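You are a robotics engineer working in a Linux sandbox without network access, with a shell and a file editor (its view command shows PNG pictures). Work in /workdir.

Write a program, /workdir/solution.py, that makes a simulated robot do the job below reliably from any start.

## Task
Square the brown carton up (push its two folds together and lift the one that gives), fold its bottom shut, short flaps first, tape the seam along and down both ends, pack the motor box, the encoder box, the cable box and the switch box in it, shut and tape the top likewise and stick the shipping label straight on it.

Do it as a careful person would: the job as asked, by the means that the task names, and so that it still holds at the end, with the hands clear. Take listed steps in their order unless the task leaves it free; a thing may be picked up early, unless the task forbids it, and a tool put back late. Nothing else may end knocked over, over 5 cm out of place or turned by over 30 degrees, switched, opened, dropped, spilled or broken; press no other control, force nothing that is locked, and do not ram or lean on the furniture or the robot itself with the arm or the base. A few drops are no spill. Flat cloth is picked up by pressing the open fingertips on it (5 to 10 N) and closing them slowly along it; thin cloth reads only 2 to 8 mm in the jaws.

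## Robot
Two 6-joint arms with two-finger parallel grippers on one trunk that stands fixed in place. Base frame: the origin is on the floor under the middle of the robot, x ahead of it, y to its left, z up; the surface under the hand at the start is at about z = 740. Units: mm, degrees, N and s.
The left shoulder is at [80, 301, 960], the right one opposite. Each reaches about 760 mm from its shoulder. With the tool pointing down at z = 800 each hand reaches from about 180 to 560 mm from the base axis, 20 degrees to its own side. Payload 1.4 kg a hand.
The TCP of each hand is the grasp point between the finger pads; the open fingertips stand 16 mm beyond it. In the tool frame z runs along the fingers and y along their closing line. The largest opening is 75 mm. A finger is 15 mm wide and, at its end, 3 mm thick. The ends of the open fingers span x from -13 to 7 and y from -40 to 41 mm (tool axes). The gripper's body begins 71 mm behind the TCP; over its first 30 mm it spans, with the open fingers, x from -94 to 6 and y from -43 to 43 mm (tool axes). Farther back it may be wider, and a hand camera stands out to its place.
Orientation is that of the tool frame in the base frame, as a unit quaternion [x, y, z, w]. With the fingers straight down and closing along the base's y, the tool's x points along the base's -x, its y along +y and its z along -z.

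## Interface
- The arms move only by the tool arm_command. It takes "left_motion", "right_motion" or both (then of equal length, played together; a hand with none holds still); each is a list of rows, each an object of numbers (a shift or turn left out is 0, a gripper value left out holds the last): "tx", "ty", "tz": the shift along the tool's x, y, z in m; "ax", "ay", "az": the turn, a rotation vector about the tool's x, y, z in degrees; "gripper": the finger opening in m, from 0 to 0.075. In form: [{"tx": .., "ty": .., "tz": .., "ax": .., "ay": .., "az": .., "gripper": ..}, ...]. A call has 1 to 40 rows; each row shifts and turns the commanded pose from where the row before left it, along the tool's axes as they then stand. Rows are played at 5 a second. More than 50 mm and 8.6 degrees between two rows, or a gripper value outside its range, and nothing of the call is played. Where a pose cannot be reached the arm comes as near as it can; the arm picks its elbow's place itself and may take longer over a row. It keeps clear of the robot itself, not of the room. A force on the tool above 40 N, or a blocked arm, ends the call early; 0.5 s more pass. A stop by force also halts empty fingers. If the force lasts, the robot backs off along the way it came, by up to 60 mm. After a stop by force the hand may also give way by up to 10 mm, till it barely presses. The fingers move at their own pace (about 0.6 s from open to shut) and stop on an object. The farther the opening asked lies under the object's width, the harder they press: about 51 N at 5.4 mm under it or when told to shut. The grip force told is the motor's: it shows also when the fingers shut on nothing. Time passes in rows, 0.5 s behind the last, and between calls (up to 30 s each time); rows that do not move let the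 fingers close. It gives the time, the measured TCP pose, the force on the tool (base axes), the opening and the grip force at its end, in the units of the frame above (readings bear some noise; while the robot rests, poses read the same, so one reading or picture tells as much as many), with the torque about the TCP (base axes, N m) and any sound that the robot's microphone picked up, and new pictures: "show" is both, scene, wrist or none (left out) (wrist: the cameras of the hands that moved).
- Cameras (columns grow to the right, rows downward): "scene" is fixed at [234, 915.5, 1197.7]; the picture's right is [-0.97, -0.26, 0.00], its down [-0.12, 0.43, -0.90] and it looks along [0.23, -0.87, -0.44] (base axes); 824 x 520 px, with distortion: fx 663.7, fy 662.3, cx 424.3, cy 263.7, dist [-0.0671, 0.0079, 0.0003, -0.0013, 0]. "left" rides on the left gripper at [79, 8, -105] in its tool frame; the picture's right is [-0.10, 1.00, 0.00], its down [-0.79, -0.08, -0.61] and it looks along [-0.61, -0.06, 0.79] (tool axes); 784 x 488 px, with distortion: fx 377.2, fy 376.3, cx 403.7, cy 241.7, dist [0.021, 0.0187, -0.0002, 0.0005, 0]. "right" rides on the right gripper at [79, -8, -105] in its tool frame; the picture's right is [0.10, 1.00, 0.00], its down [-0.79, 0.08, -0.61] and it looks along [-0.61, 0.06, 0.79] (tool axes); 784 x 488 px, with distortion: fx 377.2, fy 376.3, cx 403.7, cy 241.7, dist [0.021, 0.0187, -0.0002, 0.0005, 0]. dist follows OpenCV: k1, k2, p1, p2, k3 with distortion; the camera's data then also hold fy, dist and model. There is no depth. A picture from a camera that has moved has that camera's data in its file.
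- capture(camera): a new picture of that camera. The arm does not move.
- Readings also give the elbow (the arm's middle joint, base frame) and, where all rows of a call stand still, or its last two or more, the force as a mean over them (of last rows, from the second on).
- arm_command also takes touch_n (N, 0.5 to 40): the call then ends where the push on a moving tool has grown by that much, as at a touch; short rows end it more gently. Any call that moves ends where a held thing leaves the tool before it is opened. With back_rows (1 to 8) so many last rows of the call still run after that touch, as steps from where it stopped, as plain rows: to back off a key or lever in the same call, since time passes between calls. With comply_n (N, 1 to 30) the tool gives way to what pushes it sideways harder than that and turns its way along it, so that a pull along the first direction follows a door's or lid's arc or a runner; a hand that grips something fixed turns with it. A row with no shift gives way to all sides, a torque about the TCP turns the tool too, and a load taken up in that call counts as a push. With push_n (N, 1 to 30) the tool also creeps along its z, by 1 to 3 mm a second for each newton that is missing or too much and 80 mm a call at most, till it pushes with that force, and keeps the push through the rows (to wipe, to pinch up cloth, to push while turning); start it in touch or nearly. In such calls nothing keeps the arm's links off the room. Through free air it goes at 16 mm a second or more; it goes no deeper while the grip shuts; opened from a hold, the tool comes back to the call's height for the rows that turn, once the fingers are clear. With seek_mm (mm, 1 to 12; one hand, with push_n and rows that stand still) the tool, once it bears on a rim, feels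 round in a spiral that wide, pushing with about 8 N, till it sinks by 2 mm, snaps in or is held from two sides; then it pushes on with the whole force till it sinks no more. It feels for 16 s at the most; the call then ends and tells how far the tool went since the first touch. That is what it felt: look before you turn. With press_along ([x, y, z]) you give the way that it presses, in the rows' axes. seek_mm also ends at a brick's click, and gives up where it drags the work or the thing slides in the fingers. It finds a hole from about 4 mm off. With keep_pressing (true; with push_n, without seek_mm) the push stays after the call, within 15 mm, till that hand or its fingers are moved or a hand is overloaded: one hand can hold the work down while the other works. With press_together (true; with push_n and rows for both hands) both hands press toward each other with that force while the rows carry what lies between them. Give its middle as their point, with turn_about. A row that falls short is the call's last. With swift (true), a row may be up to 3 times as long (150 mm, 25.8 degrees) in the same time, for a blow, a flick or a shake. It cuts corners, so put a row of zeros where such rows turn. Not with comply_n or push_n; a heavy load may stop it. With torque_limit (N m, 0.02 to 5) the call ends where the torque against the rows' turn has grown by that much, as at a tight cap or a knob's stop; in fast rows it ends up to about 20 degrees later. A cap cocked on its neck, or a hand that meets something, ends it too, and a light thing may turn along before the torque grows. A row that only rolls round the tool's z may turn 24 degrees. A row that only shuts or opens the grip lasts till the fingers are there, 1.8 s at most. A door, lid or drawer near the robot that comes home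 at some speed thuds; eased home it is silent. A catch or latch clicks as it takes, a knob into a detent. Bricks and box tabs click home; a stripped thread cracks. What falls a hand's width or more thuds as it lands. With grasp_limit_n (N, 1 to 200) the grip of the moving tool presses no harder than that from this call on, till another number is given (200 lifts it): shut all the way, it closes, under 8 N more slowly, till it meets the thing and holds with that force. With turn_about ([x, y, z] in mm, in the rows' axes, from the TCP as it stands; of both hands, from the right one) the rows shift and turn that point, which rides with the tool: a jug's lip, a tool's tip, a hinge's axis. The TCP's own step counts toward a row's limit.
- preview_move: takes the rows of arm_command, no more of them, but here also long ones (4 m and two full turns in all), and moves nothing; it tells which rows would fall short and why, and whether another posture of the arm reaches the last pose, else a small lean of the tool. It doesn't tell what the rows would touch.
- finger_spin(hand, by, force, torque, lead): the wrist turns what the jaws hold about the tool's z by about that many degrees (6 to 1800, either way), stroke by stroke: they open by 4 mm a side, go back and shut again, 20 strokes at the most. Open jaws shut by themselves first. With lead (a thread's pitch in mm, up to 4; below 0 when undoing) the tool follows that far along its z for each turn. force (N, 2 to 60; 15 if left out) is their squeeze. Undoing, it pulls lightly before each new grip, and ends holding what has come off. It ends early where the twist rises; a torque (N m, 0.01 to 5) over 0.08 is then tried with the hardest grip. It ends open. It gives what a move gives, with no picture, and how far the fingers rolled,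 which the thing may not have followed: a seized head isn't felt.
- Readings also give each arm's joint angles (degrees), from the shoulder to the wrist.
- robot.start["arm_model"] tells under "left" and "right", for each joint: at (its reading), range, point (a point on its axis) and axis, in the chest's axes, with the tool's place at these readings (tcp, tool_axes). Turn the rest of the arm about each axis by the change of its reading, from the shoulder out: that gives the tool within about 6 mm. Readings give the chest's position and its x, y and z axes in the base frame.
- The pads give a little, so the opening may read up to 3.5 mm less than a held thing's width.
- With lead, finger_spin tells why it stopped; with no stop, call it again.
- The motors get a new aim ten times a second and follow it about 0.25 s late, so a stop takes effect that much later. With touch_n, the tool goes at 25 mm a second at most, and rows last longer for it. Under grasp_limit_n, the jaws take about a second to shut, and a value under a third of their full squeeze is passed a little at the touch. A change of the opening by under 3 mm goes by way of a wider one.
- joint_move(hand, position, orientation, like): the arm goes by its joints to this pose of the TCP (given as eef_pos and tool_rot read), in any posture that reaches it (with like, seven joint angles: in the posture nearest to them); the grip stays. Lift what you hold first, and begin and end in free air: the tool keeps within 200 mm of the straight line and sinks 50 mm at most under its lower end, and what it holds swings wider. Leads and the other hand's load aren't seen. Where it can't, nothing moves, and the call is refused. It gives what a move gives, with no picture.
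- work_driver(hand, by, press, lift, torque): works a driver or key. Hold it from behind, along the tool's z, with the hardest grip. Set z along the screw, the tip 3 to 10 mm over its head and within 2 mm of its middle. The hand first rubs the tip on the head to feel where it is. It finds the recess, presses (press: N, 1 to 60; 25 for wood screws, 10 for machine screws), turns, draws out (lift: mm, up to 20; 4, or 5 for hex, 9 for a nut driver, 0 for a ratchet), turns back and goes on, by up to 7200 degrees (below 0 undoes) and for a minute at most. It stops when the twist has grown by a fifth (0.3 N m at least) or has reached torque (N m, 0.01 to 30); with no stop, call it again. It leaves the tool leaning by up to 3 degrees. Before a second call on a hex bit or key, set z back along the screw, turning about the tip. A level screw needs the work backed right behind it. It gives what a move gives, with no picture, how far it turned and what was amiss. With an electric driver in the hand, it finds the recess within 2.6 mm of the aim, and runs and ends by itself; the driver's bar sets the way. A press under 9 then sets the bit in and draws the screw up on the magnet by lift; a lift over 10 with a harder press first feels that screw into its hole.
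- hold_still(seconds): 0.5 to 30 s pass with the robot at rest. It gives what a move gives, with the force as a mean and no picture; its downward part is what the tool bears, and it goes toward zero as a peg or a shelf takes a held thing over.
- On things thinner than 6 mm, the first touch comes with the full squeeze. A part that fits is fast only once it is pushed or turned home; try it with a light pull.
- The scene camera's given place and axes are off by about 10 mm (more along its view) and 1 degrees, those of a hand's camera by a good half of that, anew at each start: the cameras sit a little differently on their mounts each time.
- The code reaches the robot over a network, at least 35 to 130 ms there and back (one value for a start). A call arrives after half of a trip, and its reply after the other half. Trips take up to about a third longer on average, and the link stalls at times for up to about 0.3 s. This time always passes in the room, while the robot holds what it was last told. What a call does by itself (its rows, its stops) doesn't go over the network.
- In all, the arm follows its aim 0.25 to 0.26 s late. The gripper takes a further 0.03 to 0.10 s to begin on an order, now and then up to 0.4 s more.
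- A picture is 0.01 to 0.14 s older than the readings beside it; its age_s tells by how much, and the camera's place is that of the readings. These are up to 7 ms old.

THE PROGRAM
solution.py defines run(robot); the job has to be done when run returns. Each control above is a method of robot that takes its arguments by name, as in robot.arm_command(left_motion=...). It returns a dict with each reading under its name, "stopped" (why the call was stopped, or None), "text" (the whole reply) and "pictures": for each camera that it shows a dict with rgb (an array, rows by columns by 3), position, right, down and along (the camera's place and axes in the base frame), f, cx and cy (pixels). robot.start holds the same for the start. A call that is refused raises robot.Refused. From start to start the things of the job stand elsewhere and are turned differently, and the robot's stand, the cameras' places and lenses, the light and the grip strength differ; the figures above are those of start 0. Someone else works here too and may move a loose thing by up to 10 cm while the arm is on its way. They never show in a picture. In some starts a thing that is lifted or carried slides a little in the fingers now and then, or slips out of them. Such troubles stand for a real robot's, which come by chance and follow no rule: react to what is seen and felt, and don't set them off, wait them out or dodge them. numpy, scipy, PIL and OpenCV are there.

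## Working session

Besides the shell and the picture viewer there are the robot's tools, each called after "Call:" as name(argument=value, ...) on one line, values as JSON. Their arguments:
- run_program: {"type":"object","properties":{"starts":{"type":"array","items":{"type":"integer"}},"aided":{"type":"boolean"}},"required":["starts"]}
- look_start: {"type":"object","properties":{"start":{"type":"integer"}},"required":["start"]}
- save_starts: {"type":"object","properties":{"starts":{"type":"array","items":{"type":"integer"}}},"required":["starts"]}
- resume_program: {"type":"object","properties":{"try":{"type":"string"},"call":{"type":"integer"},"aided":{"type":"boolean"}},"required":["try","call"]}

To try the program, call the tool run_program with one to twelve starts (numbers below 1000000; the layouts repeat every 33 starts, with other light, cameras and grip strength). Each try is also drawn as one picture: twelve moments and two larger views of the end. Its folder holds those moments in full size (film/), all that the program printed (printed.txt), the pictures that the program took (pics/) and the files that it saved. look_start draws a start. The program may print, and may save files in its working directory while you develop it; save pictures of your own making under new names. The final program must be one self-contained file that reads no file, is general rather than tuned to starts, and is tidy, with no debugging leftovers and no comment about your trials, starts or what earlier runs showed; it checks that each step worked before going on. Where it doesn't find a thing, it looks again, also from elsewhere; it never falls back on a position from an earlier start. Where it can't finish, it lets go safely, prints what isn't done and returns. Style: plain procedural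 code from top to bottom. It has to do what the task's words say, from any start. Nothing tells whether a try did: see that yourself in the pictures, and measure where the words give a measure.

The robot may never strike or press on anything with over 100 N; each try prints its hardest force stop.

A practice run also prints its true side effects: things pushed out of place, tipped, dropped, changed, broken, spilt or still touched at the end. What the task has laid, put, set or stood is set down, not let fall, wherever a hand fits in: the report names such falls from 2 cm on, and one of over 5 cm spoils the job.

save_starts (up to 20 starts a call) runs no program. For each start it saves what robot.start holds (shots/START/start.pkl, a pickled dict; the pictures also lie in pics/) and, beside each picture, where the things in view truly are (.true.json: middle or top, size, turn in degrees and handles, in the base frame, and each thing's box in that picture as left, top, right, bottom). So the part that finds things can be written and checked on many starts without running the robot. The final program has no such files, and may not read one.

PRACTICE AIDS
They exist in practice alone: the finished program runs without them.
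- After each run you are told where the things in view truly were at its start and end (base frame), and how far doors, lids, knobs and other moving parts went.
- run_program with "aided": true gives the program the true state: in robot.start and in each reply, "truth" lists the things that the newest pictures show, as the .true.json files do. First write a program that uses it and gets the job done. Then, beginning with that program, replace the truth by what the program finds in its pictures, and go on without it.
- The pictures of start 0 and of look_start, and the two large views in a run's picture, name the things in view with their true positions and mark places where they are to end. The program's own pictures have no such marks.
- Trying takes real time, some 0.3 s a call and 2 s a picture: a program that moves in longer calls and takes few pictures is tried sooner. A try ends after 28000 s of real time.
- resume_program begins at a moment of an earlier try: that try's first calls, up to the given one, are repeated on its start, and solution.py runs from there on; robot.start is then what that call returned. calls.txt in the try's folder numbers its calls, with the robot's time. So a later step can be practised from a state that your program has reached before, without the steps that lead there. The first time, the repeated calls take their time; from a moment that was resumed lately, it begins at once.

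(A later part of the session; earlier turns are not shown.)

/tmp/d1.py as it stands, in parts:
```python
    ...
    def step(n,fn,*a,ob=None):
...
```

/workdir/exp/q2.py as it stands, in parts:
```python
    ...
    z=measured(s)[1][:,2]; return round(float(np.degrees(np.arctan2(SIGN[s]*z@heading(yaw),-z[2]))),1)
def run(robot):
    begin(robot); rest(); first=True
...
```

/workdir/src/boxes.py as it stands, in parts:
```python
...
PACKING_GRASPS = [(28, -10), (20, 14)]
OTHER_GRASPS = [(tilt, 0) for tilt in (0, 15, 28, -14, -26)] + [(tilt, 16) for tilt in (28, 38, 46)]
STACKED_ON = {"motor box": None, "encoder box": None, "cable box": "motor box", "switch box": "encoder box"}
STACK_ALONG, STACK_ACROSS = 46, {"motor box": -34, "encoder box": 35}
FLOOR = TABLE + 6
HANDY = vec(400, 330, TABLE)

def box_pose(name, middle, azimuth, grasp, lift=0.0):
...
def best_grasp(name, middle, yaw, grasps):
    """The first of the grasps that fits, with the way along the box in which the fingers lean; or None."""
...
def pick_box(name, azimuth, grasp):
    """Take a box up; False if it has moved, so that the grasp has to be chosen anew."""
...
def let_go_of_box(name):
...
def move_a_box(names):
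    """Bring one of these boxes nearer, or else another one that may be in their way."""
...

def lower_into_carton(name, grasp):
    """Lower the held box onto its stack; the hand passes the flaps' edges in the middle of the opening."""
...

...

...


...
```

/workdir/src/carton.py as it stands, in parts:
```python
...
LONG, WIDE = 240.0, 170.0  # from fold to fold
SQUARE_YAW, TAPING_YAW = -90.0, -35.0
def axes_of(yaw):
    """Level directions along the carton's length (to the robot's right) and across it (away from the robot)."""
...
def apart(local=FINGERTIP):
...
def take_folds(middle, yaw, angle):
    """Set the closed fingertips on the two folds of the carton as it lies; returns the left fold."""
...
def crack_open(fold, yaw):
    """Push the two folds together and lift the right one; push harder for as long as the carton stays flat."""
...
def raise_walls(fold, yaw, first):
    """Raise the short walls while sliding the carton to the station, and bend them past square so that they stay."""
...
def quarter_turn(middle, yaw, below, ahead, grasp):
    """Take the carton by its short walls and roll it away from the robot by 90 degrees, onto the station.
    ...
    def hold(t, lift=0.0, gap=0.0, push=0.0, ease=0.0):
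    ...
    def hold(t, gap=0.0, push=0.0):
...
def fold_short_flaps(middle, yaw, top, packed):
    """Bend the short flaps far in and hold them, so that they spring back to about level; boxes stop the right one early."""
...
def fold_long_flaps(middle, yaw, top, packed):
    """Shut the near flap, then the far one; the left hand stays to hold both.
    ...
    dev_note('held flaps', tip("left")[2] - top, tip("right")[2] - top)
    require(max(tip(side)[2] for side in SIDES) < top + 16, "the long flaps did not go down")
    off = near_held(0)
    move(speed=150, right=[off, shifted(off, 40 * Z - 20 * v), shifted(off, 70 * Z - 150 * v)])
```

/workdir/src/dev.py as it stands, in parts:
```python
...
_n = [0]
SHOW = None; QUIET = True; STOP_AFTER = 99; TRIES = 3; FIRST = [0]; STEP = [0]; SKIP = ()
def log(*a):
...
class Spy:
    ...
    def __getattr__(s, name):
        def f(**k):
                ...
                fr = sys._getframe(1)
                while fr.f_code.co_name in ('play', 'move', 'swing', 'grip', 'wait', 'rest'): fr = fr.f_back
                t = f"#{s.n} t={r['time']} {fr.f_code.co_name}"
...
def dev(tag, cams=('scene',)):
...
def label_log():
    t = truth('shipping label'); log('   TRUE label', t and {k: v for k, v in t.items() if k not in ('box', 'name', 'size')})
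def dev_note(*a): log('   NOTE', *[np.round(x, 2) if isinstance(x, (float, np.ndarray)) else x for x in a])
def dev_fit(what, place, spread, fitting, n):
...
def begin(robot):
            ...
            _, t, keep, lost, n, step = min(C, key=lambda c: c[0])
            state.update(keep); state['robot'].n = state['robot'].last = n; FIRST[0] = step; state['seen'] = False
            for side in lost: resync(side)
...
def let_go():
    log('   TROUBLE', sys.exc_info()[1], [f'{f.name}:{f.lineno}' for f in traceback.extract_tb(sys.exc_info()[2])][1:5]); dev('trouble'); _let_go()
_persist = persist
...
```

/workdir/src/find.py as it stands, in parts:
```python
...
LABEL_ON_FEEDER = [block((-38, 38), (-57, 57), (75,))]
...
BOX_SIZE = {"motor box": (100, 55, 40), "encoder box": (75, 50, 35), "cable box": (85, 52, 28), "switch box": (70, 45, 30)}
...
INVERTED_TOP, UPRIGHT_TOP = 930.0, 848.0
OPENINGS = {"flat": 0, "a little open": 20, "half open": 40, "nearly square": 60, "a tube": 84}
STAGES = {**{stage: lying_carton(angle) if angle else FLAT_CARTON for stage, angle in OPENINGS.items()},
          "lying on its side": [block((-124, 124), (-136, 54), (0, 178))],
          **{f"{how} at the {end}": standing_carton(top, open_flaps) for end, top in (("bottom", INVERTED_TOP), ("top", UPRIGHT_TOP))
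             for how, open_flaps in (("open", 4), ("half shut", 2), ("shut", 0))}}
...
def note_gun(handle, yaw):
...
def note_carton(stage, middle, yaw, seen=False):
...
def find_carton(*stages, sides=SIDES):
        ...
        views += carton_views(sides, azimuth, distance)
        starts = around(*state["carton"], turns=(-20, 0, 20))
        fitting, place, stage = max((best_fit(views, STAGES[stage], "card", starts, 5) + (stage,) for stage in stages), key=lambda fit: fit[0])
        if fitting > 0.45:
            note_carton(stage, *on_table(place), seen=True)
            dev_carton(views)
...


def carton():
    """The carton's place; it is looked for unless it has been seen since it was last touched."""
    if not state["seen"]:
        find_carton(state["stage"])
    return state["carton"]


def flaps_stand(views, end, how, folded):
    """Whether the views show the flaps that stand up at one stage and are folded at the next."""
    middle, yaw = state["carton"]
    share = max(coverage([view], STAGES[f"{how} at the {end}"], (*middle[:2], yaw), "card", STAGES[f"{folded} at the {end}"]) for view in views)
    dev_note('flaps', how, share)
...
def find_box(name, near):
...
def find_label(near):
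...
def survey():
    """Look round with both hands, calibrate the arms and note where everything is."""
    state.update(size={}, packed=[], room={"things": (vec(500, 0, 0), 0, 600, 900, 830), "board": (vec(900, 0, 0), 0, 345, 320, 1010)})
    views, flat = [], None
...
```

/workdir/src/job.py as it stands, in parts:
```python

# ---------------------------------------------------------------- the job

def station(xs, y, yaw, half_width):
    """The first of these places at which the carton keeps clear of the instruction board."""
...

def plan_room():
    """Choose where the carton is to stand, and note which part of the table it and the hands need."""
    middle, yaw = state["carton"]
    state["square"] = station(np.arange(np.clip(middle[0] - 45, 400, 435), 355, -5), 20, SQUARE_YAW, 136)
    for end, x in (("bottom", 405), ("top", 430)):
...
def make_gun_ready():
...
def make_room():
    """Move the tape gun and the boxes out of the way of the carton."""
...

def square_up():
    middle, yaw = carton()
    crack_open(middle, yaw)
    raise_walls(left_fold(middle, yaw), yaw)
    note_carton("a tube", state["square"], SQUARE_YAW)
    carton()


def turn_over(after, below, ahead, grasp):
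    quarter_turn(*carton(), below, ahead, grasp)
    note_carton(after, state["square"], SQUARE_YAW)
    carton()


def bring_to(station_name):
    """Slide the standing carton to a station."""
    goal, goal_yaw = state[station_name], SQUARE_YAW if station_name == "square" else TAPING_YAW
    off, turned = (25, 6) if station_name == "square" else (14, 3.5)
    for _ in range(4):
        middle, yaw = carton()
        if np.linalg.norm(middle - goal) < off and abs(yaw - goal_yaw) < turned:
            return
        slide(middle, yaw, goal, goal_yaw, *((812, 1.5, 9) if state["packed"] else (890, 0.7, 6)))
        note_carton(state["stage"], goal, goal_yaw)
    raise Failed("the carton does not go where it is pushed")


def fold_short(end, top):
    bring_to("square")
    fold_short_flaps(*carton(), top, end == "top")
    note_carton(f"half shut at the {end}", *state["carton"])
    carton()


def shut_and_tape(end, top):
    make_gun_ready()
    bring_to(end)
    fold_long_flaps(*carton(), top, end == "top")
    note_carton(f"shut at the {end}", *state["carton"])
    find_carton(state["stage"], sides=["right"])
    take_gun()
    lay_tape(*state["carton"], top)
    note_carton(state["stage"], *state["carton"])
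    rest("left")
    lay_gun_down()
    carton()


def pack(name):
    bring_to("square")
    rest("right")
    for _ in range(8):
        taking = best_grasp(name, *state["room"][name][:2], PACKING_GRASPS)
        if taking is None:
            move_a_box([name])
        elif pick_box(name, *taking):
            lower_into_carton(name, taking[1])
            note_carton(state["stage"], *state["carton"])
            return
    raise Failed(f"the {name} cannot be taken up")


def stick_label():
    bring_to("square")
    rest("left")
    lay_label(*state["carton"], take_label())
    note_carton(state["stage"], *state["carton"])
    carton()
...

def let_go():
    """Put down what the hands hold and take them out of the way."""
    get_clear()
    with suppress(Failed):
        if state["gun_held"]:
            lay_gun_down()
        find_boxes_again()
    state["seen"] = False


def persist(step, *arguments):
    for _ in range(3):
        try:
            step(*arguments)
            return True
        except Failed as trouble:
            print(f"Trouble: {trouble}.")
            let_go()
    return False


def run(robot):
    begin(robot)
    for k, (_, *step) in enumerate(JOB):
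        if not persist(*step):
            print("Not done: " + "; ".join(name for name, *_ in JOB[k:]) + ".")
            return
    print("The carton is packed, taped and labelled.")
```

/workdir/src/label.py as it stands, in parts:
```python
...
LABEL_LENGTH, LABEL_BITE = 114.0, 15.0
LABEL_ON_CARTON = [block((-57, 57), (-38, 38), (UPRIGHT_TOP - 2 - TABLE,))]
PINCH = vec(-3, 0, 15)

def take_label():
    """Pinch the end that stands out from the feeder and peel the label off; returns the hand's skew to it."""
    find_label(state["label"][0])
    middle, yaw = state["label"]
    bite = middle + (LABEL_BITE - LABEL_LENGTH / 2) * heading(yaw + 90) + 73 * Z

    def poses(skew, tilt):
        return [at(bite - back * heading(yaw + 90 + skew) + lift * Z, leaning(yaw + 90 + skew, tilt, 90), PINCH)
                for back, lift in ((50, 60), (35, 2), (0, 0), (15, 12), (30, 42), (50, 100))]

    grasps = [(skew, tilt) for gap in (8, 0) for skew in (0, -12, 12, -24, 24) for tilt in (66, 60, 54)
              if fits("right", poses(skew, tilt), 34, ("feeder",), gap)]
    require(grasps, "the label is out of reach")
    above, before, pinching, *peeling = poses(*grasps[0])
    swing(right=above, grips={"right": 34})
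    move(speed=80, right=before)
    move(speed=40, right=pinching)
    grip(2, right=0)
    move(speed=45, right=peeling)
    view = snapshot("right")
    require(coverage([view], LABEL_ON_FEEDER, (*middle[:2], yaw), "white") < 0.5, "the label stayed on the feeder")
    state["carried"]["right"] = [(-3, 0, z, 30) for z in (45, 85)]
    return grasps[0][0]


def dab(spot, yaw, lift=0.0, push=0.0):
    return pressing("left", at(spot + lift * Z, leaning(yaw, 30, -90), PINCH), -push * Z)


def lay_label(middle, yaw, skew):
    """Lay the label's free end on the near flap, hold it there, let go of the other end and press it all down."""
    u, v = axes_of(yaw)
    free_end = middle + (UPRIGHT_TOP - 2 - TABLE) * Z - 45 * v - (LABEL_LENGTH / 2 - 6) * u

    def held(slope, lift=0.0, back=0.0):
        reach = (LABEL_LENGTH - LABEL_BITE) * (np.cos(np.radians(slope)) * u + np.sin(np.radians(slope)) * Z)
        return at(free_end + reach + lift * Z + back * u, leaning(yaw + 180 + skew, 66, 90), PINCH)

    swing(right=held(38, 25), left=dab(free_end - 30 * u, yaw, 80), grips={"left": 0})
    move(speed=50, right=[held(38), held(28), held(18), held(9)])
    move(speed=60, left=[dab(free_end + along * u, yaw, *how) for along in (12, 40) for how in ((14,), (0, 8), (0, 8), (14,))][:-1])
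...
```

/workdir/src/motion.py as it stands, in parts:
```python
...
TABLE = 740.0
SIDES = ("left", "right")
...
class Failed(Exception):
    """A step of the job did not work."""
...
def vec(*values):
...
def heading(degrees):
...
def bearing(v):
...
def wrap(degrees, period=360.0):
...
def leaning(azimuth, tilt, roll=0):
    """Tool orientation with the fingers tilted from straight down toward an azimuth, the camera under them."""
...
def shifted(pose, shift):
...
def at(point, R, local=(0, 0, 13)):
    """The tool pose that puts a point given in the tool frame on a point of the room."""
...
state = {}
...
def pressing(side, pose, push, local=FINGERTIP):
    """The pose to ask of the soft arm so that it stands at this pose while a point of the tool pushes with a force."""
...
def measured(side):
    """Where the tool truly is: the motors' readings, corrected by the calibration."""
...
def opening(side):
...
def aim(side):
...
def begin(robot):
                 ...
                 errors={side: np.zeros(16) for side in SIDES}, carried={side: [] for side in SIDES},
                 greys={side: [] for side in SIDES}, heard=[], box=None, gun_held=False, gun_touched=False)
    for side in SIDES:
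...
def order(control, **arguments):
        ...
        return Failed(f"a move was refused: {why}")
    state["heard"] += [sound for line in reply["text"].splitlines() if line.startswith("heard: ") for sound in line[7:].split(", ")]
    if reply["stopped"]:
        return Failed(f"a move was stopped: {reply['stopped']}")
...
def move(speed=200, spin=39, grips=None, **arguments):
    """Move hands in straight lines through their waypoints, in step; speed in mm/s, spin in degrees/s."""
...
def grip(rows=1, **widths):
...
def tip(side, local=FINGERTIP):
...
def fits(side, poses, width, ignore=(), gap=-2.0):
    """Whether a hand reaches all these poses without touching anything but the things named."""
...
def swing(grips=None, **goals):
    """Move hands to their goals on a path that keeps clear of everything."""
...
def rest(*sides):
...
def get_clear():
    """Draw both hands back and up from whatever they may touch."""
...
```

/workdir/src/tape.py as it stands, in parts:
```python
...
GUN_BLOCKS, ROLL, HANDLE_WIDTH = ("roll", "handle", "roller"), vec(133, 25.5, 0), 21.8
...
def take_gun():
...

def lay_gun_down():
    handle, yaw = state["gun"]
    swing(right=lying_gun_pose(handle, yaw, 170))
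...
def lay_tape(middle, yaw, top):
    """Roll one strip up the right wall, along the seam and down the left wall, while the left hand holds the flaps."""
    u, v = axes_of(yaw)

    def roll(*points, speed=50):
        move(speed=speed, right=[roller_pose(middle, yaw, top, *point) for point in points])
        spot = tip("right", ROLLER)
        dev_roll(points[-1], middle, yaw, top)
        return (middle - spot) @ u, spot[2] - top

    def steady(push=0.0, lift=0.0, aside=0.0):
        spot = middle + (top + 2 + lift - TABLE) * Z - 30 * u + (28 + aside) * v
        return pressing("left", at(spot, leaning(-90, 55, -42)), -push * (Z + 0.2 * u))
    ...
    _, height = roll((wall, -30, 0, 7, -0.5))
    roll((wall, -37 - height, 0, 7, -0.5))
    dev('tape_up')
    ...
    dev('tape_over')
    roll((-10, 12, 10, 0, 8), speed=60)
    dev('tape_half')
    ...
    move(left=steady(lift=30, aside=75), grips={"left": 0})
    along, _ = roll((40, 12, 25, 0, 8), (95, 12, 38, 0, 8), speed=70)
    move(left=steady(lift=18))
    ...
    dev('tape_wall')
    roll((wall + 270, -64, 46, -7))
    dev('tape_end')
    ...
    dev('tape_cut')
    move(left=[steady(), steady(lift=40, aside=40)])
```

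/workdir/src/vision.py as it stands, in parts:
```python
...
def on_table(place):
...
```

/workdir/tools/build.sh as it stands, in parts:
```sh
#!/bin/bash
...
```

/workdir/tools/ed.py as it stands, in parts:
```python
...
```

```bash
cd /workdir && python3 - <<'EOF'
import pickle,glob
for n in (74,75,76,77,73):
    f=sorted(glob.glob(f'/workdir/runs/086_start4/s0{n}*.pkl'))[0]; r=pickle.load(open(f,'rb'))['reading']; print(repr(r.get('heard')), repr(r['stopped']))
EOF
cat tools/dry.py | head -120
```

```text
'rip' None
None None
'rip, rip' None
'rip' None
None None
"""dry run of the whole job with a fake robot and perfect perception: dry.py layout... """
import sys,pickle,numpy as np,os,json,glob,time
os.chdir('/tmp')
src=''.join(l for f in 'motion vision find carton tape boxes label job'.split() for l in open(f'/workdir/src/{f}.py') if not __import__('re').match(r'\s*dev(_[a-z]+)?\(',l))
G=globals(); exec(src,G); np.set_printoptions(precision=0,suppress=True)
class Fake:
    Refused=Exception
    def __init__(s):
        s.start=pickle.load(open('/workdir/shots/4/start.pkl','rb')); s.r=dict(s.start); s.t=0
        s.P={d:(np.array(s.r[d+'_eef_pos']),Rotation.from_quat(s.r[d+'_tool_rot']).as_matrix()) for d in SIDES}
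    def out(s):
        for d in SIDES:
            p,R=s.P[d]; q=joints_for(d,p,R); sg=SIGN[d]
            s.r.update({d+'_eef_pos':list(p),d+'_tool_rot':list(Rotation.from_matrix(R).as_quat()),d+'_joint angles':[-sg*q[0],q[1],0,q[2],q[3],90+sg*q[4],-sg*q[5]]})
        s.r.update(time=round(s.t,1),stopped=None,text=''); return dict(s.r)
    def arm_command(s,**k):
        n=0
        for d in SIDES:
            for r in k.get(d+'_motion',[]):
                p,R=s.P[d]; t=np.array([r['tx'],r['ty'],r['tz']])*1000; a=np.array([r['ax'],r['ay'],r['az']])
                if np.linalg.norm(t)>50 or np.linalg.norm(a)>8.6: print('ROW TOO LONG',d,t,a,p)
                s.P[d]=(p+R@t,R@from_rotvec(a))
                if 'gripper' in r: s.r[d+'_gripper_width']=r['gripper']*1000
            n=max(n,len(k.get(d+'_motion',[])))
        s.t+=n*0.2+0.6; return s.out()
    def hold_still(s,seconds): s.t+=seconds; return s.out()
BOARD=pickle.load(open('/tmp/board.pkl','rb'))
GUNS={17:(240,-400,10),1:(285,-430,10),3:(240,-345,10),25:(245,-335,10),31:(262,-433,10),28:(255,-484,10),11:(305,-339,10),13:(355,-489,10),32:(305,-389,10),20:(400,-484,10),22:(426,-432,10),30:(415,-467,10),21:(309,-346,10),19:(283,-410,10),18:(326,-419,10),0:(349,-349,14),4:(305,-389,10),6:(456,-343,7),8:(305,-439,10),10:(312,-291,13),23:(342,-458,13),27:(312,-416,5)}
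_require=require
def require(c,t):
    if any(k in t for k in('reach','path','room')): _require(c,t)
def survey():
    T={}
    for f in glob.glob(f'/workdir/shots/{L}/**/*.true.json',recursive=True):
        for t in json.load(open(f))['things']: T[t['name']]=t
    P=lambda n:(vec(*T[n].get('centre',T[n].get('top'))[:2],TABLE),T[n]['yaw'])
    state.update(size=dict(BOX_SIZE),packed=[],room={})
    c,yaw=P('brown carton') if 'brown carton' in T else (vec(350,25,TABLE),-90); m=c+85*heading(yaw); note_carton('flat',m,yaw)
    for n in BOX_SIZE: note_box(n,*P(n))
    note_label(*P('shipping label')); l=state['label'][0]
    g=GUNS.get(L,(l[0]-330,min(l[1]-35,m[1]-345),10)); note_gun(vec(g[0],g[1],TABLE),g[2]); state['gun_at_first']=state['gun']
    b=BOARD[L]; foot,by=(vec(b[0],b[1],TABLE)-96.5*heading(b[2]+90),b[2]) if L not in(6,14,15,16,17,21) else (vec(575 if L==17 else m[0]+290,m[1],TABLE),-90)
    for k in range(6): front=44*k*np.tan(BOARD_LEAN); state['room']['board',k]=(foot+(193+front)/2*heading(by+90),by,210,(193-front)/2,TABLE+44*(k+1))
    if 'white dish' in T: d=P('white dish')[0]; state['room'].update(dish=(d,0,60,60,TABLE+22),ball=(d,0,33,33,TABLE+70))
    state['table']=(GRID[:,0]>min(m[0]-180,min(P(n)[0][0] for n in BOX_SIZE)-60))&(abs(GRID[:,1]-m[1])<620)
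def snapshot(side): state['robot'].t+=0.1; PICS[0]+=1; return None
def find_carton(*stages,sides=SIDES): carton_views(sides); note_carton(stages[-1],*state['carton'],seen=True)
def find(what,side,targets,distance,place_in):
    t=targets[0]; look_from(**{side:view_pose(side,t,distance,bearing(t-SHOULDER[side]),62)})
    m,y=state['gun'] if what=='tape gun' else state['label'] if what=='label' else state['room'][what][:2]; return vec(*m[:2],y)
def locate(views,shape,colour,starts,*a): return np.mean(starts,0)
def coverage(*a): return 0
def require_still_there(*a): pass
def grasp_gun(hover,near,at_handle): swing(right=hover,grips={'right':64}); move(right=[near,at_handle]); grip(right=21)
def holds_box(): return state['box'] is not None
_sb,_db,_sg,_play,_fp=set_box_down,drag_box,shift_gun,play,free_path
def set_box_down(n,m,*a): EV.append(f'{n[0]}>{m[:2]}'); _sb(n,m,*a)
def drag_box(n,g,*a): EV.append(f'{n[0]}~{g[:2]}'); _db(n,g,*a)
def shift_gun(g,y): EV.append(f'G{g[:2]}{y}'); _sg(g,y)
def caller():
    fr=sys._getframe(2)
    while fr.f_code.co_name in('play','move','swing','grip','rest','look_from'): fr=fr.f_back
    return fr.f_code.co_name
def play(paths,*a,**k):
    for side,path in paths.items():
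        m=min(margin(side,*p) for p in path)
        if m<-1: LOW[caller()+side[0].upper()]=min(LOW.get(caller()+side[0].upper(),0),round(m))
    return _play(paths,*a,**k)
def free_path(ends,widths,moving):
    t=time.process_time(); j=_fp(ends,widths,moving); g=gaps_along(j,widths,moving); t=time.process_time()-t
    N=['arms']+[s[0]+':'+str(n) for s in moving for n in {**FIXTURES,**state['room']}]
    gm=np.where([n[2:]=='carton' for n in N],99,g.min(0))
    if gm.min()<3 or t>4: LOW['plan '+caller()]=f'{gm.min():.0f} {N[gm.argmin()]} {t:.0f}s'
    return j
JOB[0]=('s',survey)
for L in map(int,sys.argv[1:]):
    EV=[]; LOW={}; PICS=[0]; f=Fake(); begin(f); t=time.process_time(); res='ok'
    for name,step,*a in JOB:
        try: step(*a)
        except Failed as e: res=f'FAIL {name}: {e}'; break
    print(L,res,f't={f.t:.0f} pics {PICS[0]} cpu {time.process_time()-t:.0f}',state['square'][0],state['top'][0],*EV,LOW,flush=True)
```

```bash
cd /workdir && python3 - <<'EOF'
import cv2,numpy as np
R='runs/086_start4/'
a=cv2.imread(R+'s149_findlabel_right.png'); b=cv2.imread(R+'s150_takelabel_right.png'); c=cv2.imread(R+'s151_labelfree_scene.png')[:488,:784]
d=cv2.resize(cv2.imread(R+'s153_findcarton_right.png')[100:200,180:340],(784,488),interpolation=cv2.INTER_CUBIC)
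cv2.imwrite('/tmp/a.png',cv2.resize(np.vstack([np.hstack([a,b]),np.hstack([c,d[::-1,::-1]])]),None,fx=.75,fy=.75,interpolation=cv2.INTER_AREA))
EOF
sed -n '/^STEP 16/,$p' runs/086_start4/log.txt | cut -c1-200 | grep -v FIT | head -40
```

```text
STEP 16 sticking the label on | call 445 t=772.3 rt=1281 cpu=55
   LOW MARGIN right -2.5 [ 561.1 -119.5  821.5] [  7.3  83.8  14.2  71.5  53.1 -24.6]
#447 t=779.6 slide L[303.9  75.1 826. ] e[-1.  -0.8  3.4] F[-0.6 -0.2  1. ] w0.0 R[ 548.5 -124.4  807.3] e[-12.6  -4.9 -14.1] F[-2.5 -0.3  1.2] w0.0 
#448 t=782.7 slide L[325.7  61.1 821.7] e[-50.   25.3 -50. ] F[-7.5  7.1  3.3] w0.0 R[ 534.3 -104.8  819.3] e[ 41.5 -30.1  -5.1] F[ 3.4 -6.5 -0.5] w0.0 
   NOTE apart 252.57 252
#449 t=786.6 slide L[409.7 156.1 819.5] e[  1.4  33.7 -19.6] F[-4.8  9.2 -0.7] w0.0 R[ 394.5 -110.9  822.5] e[ 20.4 -33.7 -12.9] F[ 4.3 -9.3 -0.5] w0.0 
snap s146_slid_scene call 450
   TRUE c[498.0, 26.0, 793.0] yaw-91.0 tilt90 babo=90 bato=90 frto=90 lebo=90 leto=90 lewa=88 rito=90
#451 t=788.3 slide L[400.6 180.1 823.6] e[-0.3  0.6  1. ] F[-3.4 -0.4  1. ] w0.0 R[ 392.2 -139.3  818.3] e[ 0.7 -1.2 -1.4] F[ 1.1  1.  -0.3] w0.0 
#452 t=793.1 look_from L[ 298.6  212.3 1039.2] e[2.1 0.8 0.6] F[ 0.9 -2.7  1.9] w75.1 R[ 297.1 -173.4 1037.5] e[ 1.7 -2.  -0.8] F[-1.  -0.7 -3.3] w74.7 
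snap s147_findcarton_left call 453
snap s148_findcarton_right call 454
   CARTON shut at the top [408.2  25.8] -90.6 err u -2.7 v 0.2 yaw 0.4
   TRUE c[495.0, 25.0, 792.0] yaw-91.0 tilt90 babo=90 bato=90 frto=90 leto=90 lewa=88 rito=90
#455 t=796.2 stick_label L[ 288.1  329.6 1039.8] e[-1.9 -0.4 -0.2] F[ 1.3 -2.   1.9] w75.1 
#456 t=799.6 look_from R[ 543.6 -323.9  928.6] e[-1.1 -0.   1.7] F[3.2 0.5 1.2] w74.7 
snap s149_findlabel_right call 457
#458 t=804.1 take_label R[ 516.1 -337.8  876.4] e[ 1.4 -1.4 -4.1] F[ 1.6  0.  -0.2] w33.5 
#459 t=805.5 take_label R[ 527.3 -338.1  822.4] e[-2.4 -1.7 -0.1] F[-0.9 -0.3  1.2] w33.5 
#460 t=807.0 take_label R[ 564.2 -338.   821. ] e[-0.5 -1.5  0.5] F[-1.  -0.3  0.6] w33.5 
#461 t=808.2 take_label R[ 567.4 -339.3  829.7] e[ 2.7 -2.9  9.2] F[-2.2  0.7  1.4] w0.0 
#462 t=811.5 take_label R[ 517.3 -337.8  919.7] e[ 2.6 -1.4 -0.8] F[ 0.7  0.3 -0.8] w0.0 
snap s150_takelabel_right call 463
#464 t=815.9 lay_label L[362.5 116.7 941.6] e[1.3 1.9 2.6] F[-3.4  1.  -0.4] w0.0 R[361.5 -16.6 937. ] e[ 1.7 -2.2 -1.1] F[-2.8 -0.9  0.4] w0.0 
#465 t=818.3 lay_label R[361.5 -34.  869.1] e[1.9 0.2 1.5] F[0.5 0.4 1.9] w0.0 
#466 t=823.7 lay_label L[356.7  52.5 858.2] e[ 4.2 -9.4 25. ] F[2.5 1.2 9.1] w0.0 
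#467 t=824.9 lay_label R[361.1 -34.2 868.9] e[1.5 0.  1.3] F[0.3 0.1 0.2] w10.1 
#468 t=828.0 lay_label R[ 356.9 -144.4  923.5] e[-1.5 -0.2 -4.1] F[ 0.9  0.6 -1.3] w10.1 
snap s151_labelfree_scene call 469
   TRUE c[495.0, 24.0, 792.0] yaw-91.0 tilt90 babo=90 bato=90 frto=90 leto=90 lewa=88 rito=90
   TRUE label {'centre': [356.0, 34.0, 847.0], 'yaw': 3.0, 'tilt': 3, 'foot_top_z': [845.0, 850.0]}
#470 t=837.0 lay_label L[349.5  60.3 877.4] e[-33.3  75.7 -51.6] F[-3.   0.6 -0.1] w0.0 
#471 t=845.5 lay_label L[357.3  36.5 870.7] e[-25.5  52.  -58.2] F[-0.3 -0.7 -0.8] w0.0 
#472 t=854.1 lay_label L[376.8  11.7 859.2] e[ -6.   27.1 -69.7] F[ 0.4  0.4 -1.3] w0.0 
#473 t=861.6 lay_label L[380.4 -13.3 925.1] e[-2.3  2.2 -3.9] F[-0.2 -0.8 -1.7] w0.0 
#474 t=866.1 look_from L[ 305.   216.3 1040.5] e[ 0.2 -1.   1.9] F[ 0.5 -0.8  0.9] w75.1 R[ 304.5 -165.9 1036.1] e[ 0.8 -0.2 -2.2] F[1.4 1.7 2.4] w74.5 
snap s152_findcarton_left call 475
snap s153_findcarton_right call 476
   CARTON shut at the top [408.2  25.2] -90.7 err u -3.1 v 0.1 yaw 0.3
   TRUE c[495.0, 24.0, 792.0] yaw-91.0 tilt90 babo=90 bato=90 frto=90 lebo=90 leto=90 lewa=88 ribo=90 rito=90
```

View /tmp/a.png

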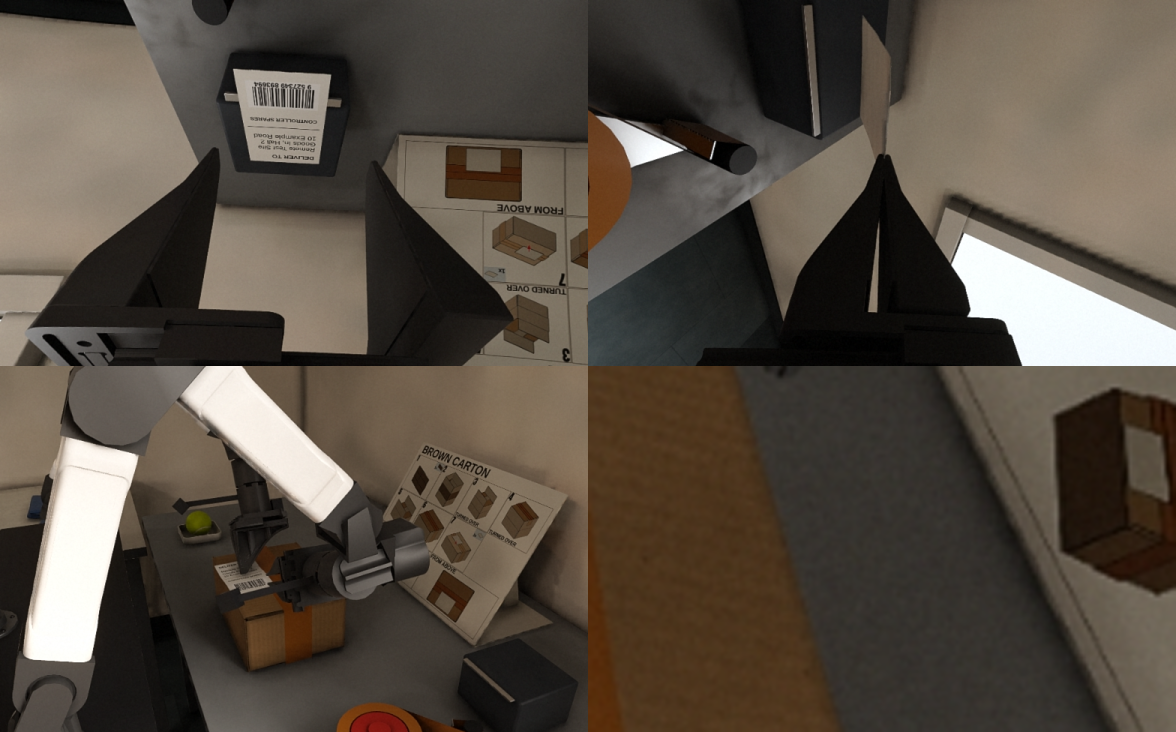

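```bash
cd /workdir && python3 - <<'EOF'
exec(open('tools/ed.py').read())
sub('motion','''    state["heard"] += [sound for line in reply["text"].splitlines() if line.startswith("heard: ") for sound in line[7:].split(", ")]
''','''    state["heard"] += reply.get("heard") or ""
''')
sub('motion','heard=[], box=None','heard="", box=None')
# ---------------- find
sub('find','''        starts = around(*state["carton"], turns=(-20, 0, 20))
        fitting, place, stage = max((best_fit(views, STAGES[stage], "card", starts, 5) + (stage,) for stage in stages), key=lambda fit: fit[0])
        if fitting > 0.45:
''','''        fits_found = []
        for stage in stages:
            fits_found.append((*best_fit(views, STAGES[stage], "card", around(*state["carton"], turns=(-20, 0, 20)), 5), stage))
            if fits_found[-1][0] > 0.75:
                break
        fitting, place, stage = max(fits_found, key=lambda fit: fit[0])
        if fitting > 0.45:
''')
sub('find','''def carton():
    """The carton's place; it is looked for unless it has been seen since it was last touched."""
    if not state["seen"]:
        find_carton(state["stage"])
''','''def carton(*other_stages):
    """The carton's place; it is looked for unless it has been seen since it was last touched."""
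    if not state["seen"]:
        find_carton(*dict.fromkeys((state["stage"], *other_stages)))
''')
sub('find','''    state.update(size={}, packed=[], room={"things": (vec(500, 0, 0), 0, 600, 900, 830), "board": (vec(900, 0, 0), 0, 345, 320, 1010)})''',
'''    state["room"] = {"things": (vec(500, 0, 0), 0, 600, 900, 830), "board": (vec(900, 0, 0), 0, 345, 320, 1010)}''')
sub('motion','''heard="", box=None, gun_held=False, gun_touched=False)''','''heard="", size={}, box=None, packed=[], jumbled=False, jammed=False,
                 gun_held=False, gun_touched=False)''')
# ---------------- carton
sub('carton','''    require(max(tip(side)[2] for side in SIDES) < top + 16, "the long flaps did not go down")
''','''    state["jammed"] = max(tip(side)[2] for side in SIDES) > top + 16
    require(not state["jammed"], "the long flaps did not go down")
''')
# ---------------- boxes
sub('boxes','''STACKED_ON = {"motor box": None, "encoder box": None, "cable box": "motor box", "switch box": "encoder box"}
STACK_ALONG, STACK_ACROSS = 46, {"motor box": -34, "encoder box": 35}
FLOOR = TABLE + 6
''','''STACK_ALONG, STACK_ACROSS = 46, {"motor box": -34, "encoder box": 35, "cable box": -34, "switch box": 35}
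FLOOR, HIGHEST_STACK = TABLE + 6, 88
''')
cut('boxes','def lower_into_carton(',None,'''def feel_down(pose_at, height):
    """Lower the held box in steps till it stops following; returns the height above the carton's floor at which it rests."""
    lags = []
    for height in range(height, -25, -7):
        move(speed=60, left=pose_at(height))
        lags.append(measured("left")[0][2] - aim("left")[0][2])
        if lags[-1] > min(lags) + 9 or lags[-1] > 16:
            break
    move(left=pose_at(height + lags[-1] - 2))
    return height + lags[-1]


def lower_into_carton(name, grasp):
    """Lower the held box onto its stack, or else the other one; the hand passes the flaps' edges in the middle of the opening."""
    (middle, yaw), (u, v) = state["carton"], axes_of(state["carton"][1])

    def in_opening(height, tilt, aside=0.0):
        return middle + (4.5 + 1.68 * tilt) * u + aside * v + (height - TABLE) * Z, leaning(yaw, tilt)

    def slot(height):
        return box_pose(name, middle + STACK_ALONG * u + across * v, yaw, grasp, FLOOR + height - TABLE - 2)

    way_in = [shifted(in_opening(985, grasp[0] + 6), -16 * u), in_opening(910, grasp[0])]
    swing(left=way_in[0])
    for across in STACK_ACROSS[name] * vec(1, -1):
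        height = sum(state["size"][other][2] for other in state["packed"] if STACK_ACROSS[other] == across)
        lower_way = [way_in[1], in_opening(865, grasp[0], 0.6 * across), slot(85 if state["jumbled"] else height + 30)]
        move(speed=110, left=lower_way)
        if not state["jumbled"]:
            move(speed=60, left=slot(height))
        if state["jumbled"] or measured("left")[0][2] > aim("left")[0][2] + 15:
            state["jumbled"], height = True, feel_down(slot, 85)
        dev('in')
        if height + state["size"][name][2] < HIGHEST_STACK or across != STACK_ACROSS[name]:
            break
        state["jumbled"] = True
    let_go_of_box(name)
    state["packed"].append(name)
    move(speed=140, left=lower_way[::-1] + way_in[:1])


def lies_in_carton(name):
    """Look into the open carton for a box."""
    (middle, yaw), (u, v) = state["carton"], axes_of(state["carton"][1])
    for azimuth in (-60, 0):
        views = look_from(left=view_pose("left", middle + 30 * Z, 380, azimuth, 78))
        spots = [vec(*spot, TABLE) - middle for spot in spots_of(views, BOX_COLOUR[name], 35, 900)]
        if any(abs(spot @ u) < LONG / 2 - 10 and abs(spot @ v) < WIDE / 2 - 10 for spot in spots):
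            return True
    return False


def find_lost_boxes():
    """Look for boxes that have slipped out of the fingers; one that fell into the carton stays there."""
    for name in BOX_SIZE:
        if name not in state["room"] and name not in state["packed"]:
            if state["stage"] == "open at the top" and lies_in_carton(name):
                state["packed"].append(name)
                state["jumbled"] = True
            else:
                find_box(name, state["lost_at"])
''')
# ---------------- tape
sub('tape','''    """Roll one strip up the right wall, along the seam and down the left wall, while the left hand holds the flaps."""
    u, v = axes_of(yaw)

    def roll(*points, speed=50):
        move(speed=speed, right=[roller_pose(middle, yaw, top, *point) for point in points])
''','''    """Roll one strip up the right wall, along the seam and down the left wall, while the left hand holds the flaps.

    Returns the stretches on which no tape was heard to run off the roll."""
    (u, v), bare = axes_of(yaw), []

    def roll(*points, speed=50, stretch=None):
        state["heard"] = ""
        move(speed=speed, right=[roller_pose(middle, yaw, top, *point) for point in points])
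        if stretch and "rip" not in state["heard"]:
            bare.append(stretch)
''')
sub('tape','roll((wall, -37 - height, 0, 7, -0.5))','roll((wall, -39 - height, 0, 7, -0.5), stretch="the right end")')
sub('tape','roll((-10, 12, 10, 0, 8), speed=60)','roll((-10, 12, 10, 0, 8), speed=60, stretch="the right half of the seam")')
sub('tape','(95, 12, 38, 0, 8), speed=70)','(95, 12, 38, 0, 8), speed=70, stretch="the left half of the seam")')
sub('tape','roll((wall + 270, -64, 46, -7))','roll((wall + 270, -64, 46, -7), stretch="the left end")')
sub('tape','''    move(left=[steady(), steady(lift=40, aside=40)])
''','''    move(left=[steady(), steady(lift=40, aside=40)])
    return bare
''')
sub('tape','''def lay_gun_down():
''','''def holds_gun():
    return state["gun_held"] and opening("right") > HANDLE_WIDTH - 6


def lay_gun_down():
''')
# ---------------- label
cut('label','def take_label():',None,'''def take_label():
    """Pinch the end that stands out from the feeder and peel the label off; notes how it sits in the fingers."""
    rest("left")
    find_label(state["label"][0])
    middle, yaw = state["label"]
    bite = middle + (LABEL_BITE - LABEL_LENGTH / 2) * heading(yaw + 90) + 73 * Z

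    def poses(skew, tilt):
        return [at(bite - back * heading(yaw + 90 + skew) + lift * Z, leaning(yaw + 90 + skew, tilt, 90), PINCH)
                for back, lift in ((50, 60), (35, 2), (0, 0), (15, 12), (30, 42), (50, 100))]

    grasps = [(skew, tilt) for gap in (8, 0) for skew in (0, -12, 12, -24, 24) for tilt in (66, 60, 54)
              if fits("right", poses(skew, tilt), 34, ("feeder",), gap)]
    require(grasps, "the label is out of reach")
    above, before, pinching, *peeling = poses(*grasps[0])
    swing(right=above, grips={"right": 34})
    move(speed=80, right=before)
    move(speed=40, right=pinching)
    grip(2, right=0)
    state["label_in_hand"] = pinch_off_line(middle, yaw + 90)
    dev_note('label in hand', grasps[0], *state["label_in_hand"])
    move(speed=45, right=peeling)
    view = snapshot("right")
    require(coverage([view], LABEL_ON_FEEDER, (*middle[:2], yaw), "white") < 0.5, "the label stayed on the feeder")
    state["carried"]["right"] = [(-3, 0, z, 30) for z in (45, 85)]


def dab(spot, yaw, lift=0.0, push=0.0):
    return pressing("left", at(spot + lift * Z, leaning(yaw, 30, -90), PINCH), -push * Z)


def lay_label():
    """Lay the label's free end on the near flap, hold it there and let go of the other end."""
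    (middle, yaw), (u, v) = state["carton"], axes_of(state["carton"][1])
    place = middle - 42 * v
    free_end = place + (UPRIGHT_TOP - 2 - TABLE) * Z - (LABEL_LENGTH / 2 - 11) * u
    aside, skew = state["label_in_hand"]

    def held(slope, lift=0.0, back=0.0):
        reach = (LABEL_LENGTH - LABEL_BITE) * (np.cos(np.radians(slope)) * u + np.sin(np.radians(slope)) * Z)
        return at(free_end + reach + lift * Z + back * u - aside * v, leaning(yaw + 180 + skew, 66, 90), PINCH)

    swing(right=held(38, 45), left=dab(free_end - 30 * u, yaw, 80), grips={"left": 0})
    move(speed=50, right=held(38, 15))
    dev_note('label hover', *pinch_off_line(place, yaw + 180))
    aside, skew = 2 * state["label_in_hand"] - pinch_off_line(place, yaw + 180)
    move(speed=50, right=[held(38), held(28), held(18), held(9)])
    dev_note('label laid', *pinch_off_line(place, yaw + 180))
    move(speed=60, left=[dab(free_end + along * u, yaw, *how) for along in (12, 40) for how in ((14,), (0, 8), (0, 8), (14,))][:-1])
    state["carried"]["right"], state["label"] = [], (place, yaw)
    grip(2, right=10)
    move(speed=60, right=[held(9, 0, 25), held(9, 25, 60), held(9, 60, 110)])
    dev('label_free')
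    move(speed=110, left=dab(free_end + 40 * u, yaw, 30))


def press_label():
    """Press the label down all over, and see that it lies straight."""
    (middle, yaw), (u, v) = state["label"], axes_of(state["label"][1])
    spots = [middle + (UPRIGHT_TOP - 2 - TABLE) * Z + along * u + (k % 3 - 1) * 23 * v for k, along in enumerate(range(-49, 50, 7))]
    swing(left=dab(spots[0], yaw, 30), grips={"left": 0})
    move(speed=110, left=[dab(spot, yaw, *how) for spot in spots for how in ((16,), (0, 8), (0, 8), (0, 8), (16,))] + [dab(spots[-1], yaw, 70)])
    place = locate(find_carton(state["stage"]), LABEL_ON_CARTON, "white", around(middle, yaw, 60, 30), 0.35)
    dev_label(place)
    require(place is not None, "the label is not to be seen on the carton")
    state["label"] = on_table(place)
    require(abs(wrap(place[2] - state["carton"][1], 90)) < 10, "the label does not lie straight")
''')
sub('label','''def take_label():''','''def pinch_off_line(point, azimuth):
    """How far the right fingertips stand to the left of a level line, and by how much they are turned from it."""
    return vec((tip("right", PINCH) - point) @ heading(azimuth + 90), wrap(bearing(measured("right")[1][:, 2]) - azimuth))


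def take_label():''')
# ---------------- job
sub('job','''    middle, yaw = state["carton"]
    state["square"] =''','''    middle, yaw = state["planned_for"] = state["carton"]
    state["square"] =''')
sub('job','''    plan_room()
    rest("left")
''','''    plan_room()
    find_lost_boxes()
    rest("left")
''')
cut('job','def square_up():','def bring_to(','''def square_up():
    middle, yaw = carton(*OPENINGS)
    angle = OPENINGS[state["stage"]]
    if state["stage"] == "a tube":
        return
    if angle == 0 and np.linalg.norm(middle - state["planned_for"][0]) > 15:
        make_room()
    fold = take_folds(middle, yaw, angle)
    if angle == 0:
        crack_open(fold, yaw)
    raise_walls(fold, yaw, angle or 35)
    note_carton("a tube", state["square"], SQUARE_YAW)
    carton(*OPENINGS)
    require(state["stage"] == "a tube", "the carton did not stay square")


def turn_over(before, after, below, ahead, grasp):
    place = carton(before, after)
    if state["stage"] == before:
        quarter_turn(*place, below, ahead, grasp)
        note_carton(after, state["square"], SQUARE_YAW)
        carton()


''')
cut('job','def fold_short(','def let_go(','''def fold_short(end, top):
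    bring_to("square")
    fold_short_flaps(*carton(), top, end == "top")
    note_carton(f"half shut at the {end}", *state["carton"])
    require(not flaps_stand(find_carton(state["stage"]), end, "open", "half shut"), "a short flap sprang back up")


def shut_and_tape(end, top):
    half_shut, shut = f"half shut at the {end}", f"shut at the {end}"
    carton(half_shut, shut)
    if state["jammed"]:
        fold_short(end, top)
    make_gun_ready()
    bring_to(end)
    fold_long_flaps(*carton(), top, end == "top")
    note_carton(shut, *state["carton"])
    find_carton(shut, sides=["right"])
    take_gun()
    bare = lay_tape(*state["carton"], top)
    rest("left")
    lay_gun_down()
    require(not bare, "no tape went on " + " and ".join(bare))
    require(not flaps_stand(find_carton(shut), end, "half shut", "shut"), "the tape does not hold the flaps")


def pack(name):
    bring_to("square")
    rest("right")
    find_lost_boxes()
    for _ in range(8):
        if name in state["packed"]:
            return
        taking = best_grasp(name, *state["room"][name][:2], PACKING_GRASPS)
        if taking is None:
            move_a_box([name])
        elif pick_box(name, *taking):
            lower_into_carton(name, taking[1])
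            note_carton(state["stage"], *state["carton"])
    raise Failed(f"the {name} cannot be taken up")


JOB = [("finding the things", survey), ("making room", make_room), ("squaring the carton", square_up),
       ("turning its bottom up", turn_over, "a tube", "open at the bottom", 89, 136, (0, 20)),
       ("folding the short bottom flaps", fold_short, "bottom", INVERTED_TOP),
       ("shutting and taping the bottom", shut_and_tape, "bottom", INVERTED_TOP),
       ("sliding the carton back", bring_to, "square"),
       ("turning it on its side", turn_over, "shut at the bottom", "lying on its side", 136, 89, (-20, 0)),
       ("turning it upright", turn_over, "lying on its side", "open at the top", 89, 54, (-30, 25)),
       *((f"packing the {name}", pack, name) for name in BOX_SIZE),
       ("folding the short top flaps", fold_short, "top", UPRIGHT_TOP),
       ("shutting and taping the top", shut_and_tape, "top", UPRIGHT_TOP),
       ("putting the tape gun back", put_gun_back), ("sliding the carton back", bring_to, "square"),
       ("taking the label", take_label), ("laying it on the carton", lay_label), ("pressing it down", press_label),
       ("clearing the hands", rest)]


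''')
cut('job','def let_go(','def run(','''def let_go():
    """Take the hands out of the way and put down what they hold."""
    state["seen"] = False
    if state["box"] and not holds_box():
        state["box"], state["carried"]["left"], state["lost_at"] = None, [], vec(*tip("left")[:2], TABLE)
    if state["gun_held"] and not holds_gun():
        state["gun_held"], state["carried"]["right"], state["load"]["right"] = False, [], None
        note_gun(*state["gun"])
    get_clear()
    with suppress(Failed):
        if state["gun_held"]:
            lay_gun_down()
        if state["box"]:
            set_box_down(*state["box"])


def persist(step, *arguments):
    for _ in range(TRIES):
        try:
            step(*arguments)
            return True
        except Exception as trouble:
            print(f"Trouble: {trouble}.")
            let_go()
    return False


''')
sub('job','''def station(xs''','''TRIES = 4


def station(xs''')
sub('job','''# ---------------------------------------------------------------- the job

TRIES''','''# ---------------------------------------------------------------- the job

TRIES''')
sub('dev',"SHOW = None; QUIET = True; STOP_AFTER = 99; TRIES = 3;","SHOW = ('trouble', 'near90', 'far80', 'tape_over', 'tape_wall', 'label_free'); QUIET = True; STOP_AFTER = 99;")
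sub('dev','''def dev_note(''','''def dev_label(place):
    log('   LABEL', place, 'carton', state['carton']); label_log()
def dev_note(''')
sub('dev',"('play', 'move', 'swing', 'grip', 'wait', 'rest')","('order', 'play', 'move', 'swing', 'grip', 'wait', 'rest')")
sub('dev','''log('   TROUBLE', sys.exc_info()[1], [f'{f.name}:{f.lineno}' for f in traceback.extract_tb(sys.exc_info()[2])][1:5])''','''log('   TROUBLE', repr(sys.exc_info()[1]), [f'{f.name}:{f.lineno}' for f in traceback.extract_tb(sys.exc_info()[2])][1:7])''')
sub('dev','''            state.update(keep);''','''            state.update(dict(heard='', jumbled=False, jammed=False, gun_touched=True, planned_for=keep.get('carton')), **keep);''')
s=open('tools/dry.py').read()
s=s.replace("def holds_box():","def flaps_stand(*a): return False\ndef apart(*a): return 400\nclass Heard(str):\n    def __contains__(s,x): return True\ndef holds_box():")
s=s.replace("s.r.update(time=round(s.t,1),stopped=None,text='')","s.r.update(time=round(s.t,1),stopped=None,text='',heard='rip')")
s=s.replace("note_carton(stages[-1],","note_carton(stages[0],").replace("Refused=Exception","Refused=KeyError").replace("; state['gun_at_first']=state['gun']","")
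s=s.replace("    def hold_still","    def joint_move(s,**k): return s.out()\n    def hold_still")
open('tools/dry.py','w').write(s)
EOF
tools/build.sh; ls /tmp/board.pkl; python3 tools/dry.py 0 4 6 7
```

```text
/tmp/board.pkl
0 ok t=670 pics 49 cpu 18 400.0 430.0 G[ 414. -461.]54 {}
4 ok t=700 pics 53 cpu 16 400.0 430.0 G[ 354. -463.]54 m>[400. 350.] c~[604. 295.] s>[400. 350.] {}
6 ok t=705 pics 56 cpu 16 435.0 430.0 G[ 507. -461.]54 m>[400. 350.] e~[720. 322.] c~[465. 306.] e~[599. 392.] {'fold_short_flapsL': -4}
7 ok t=699 pics 52 cpu 19 400.0 430.0 G[ 299. -461.]54 m>[400. 350.] c>[400. 450.] e>[275. 350.] {}
```

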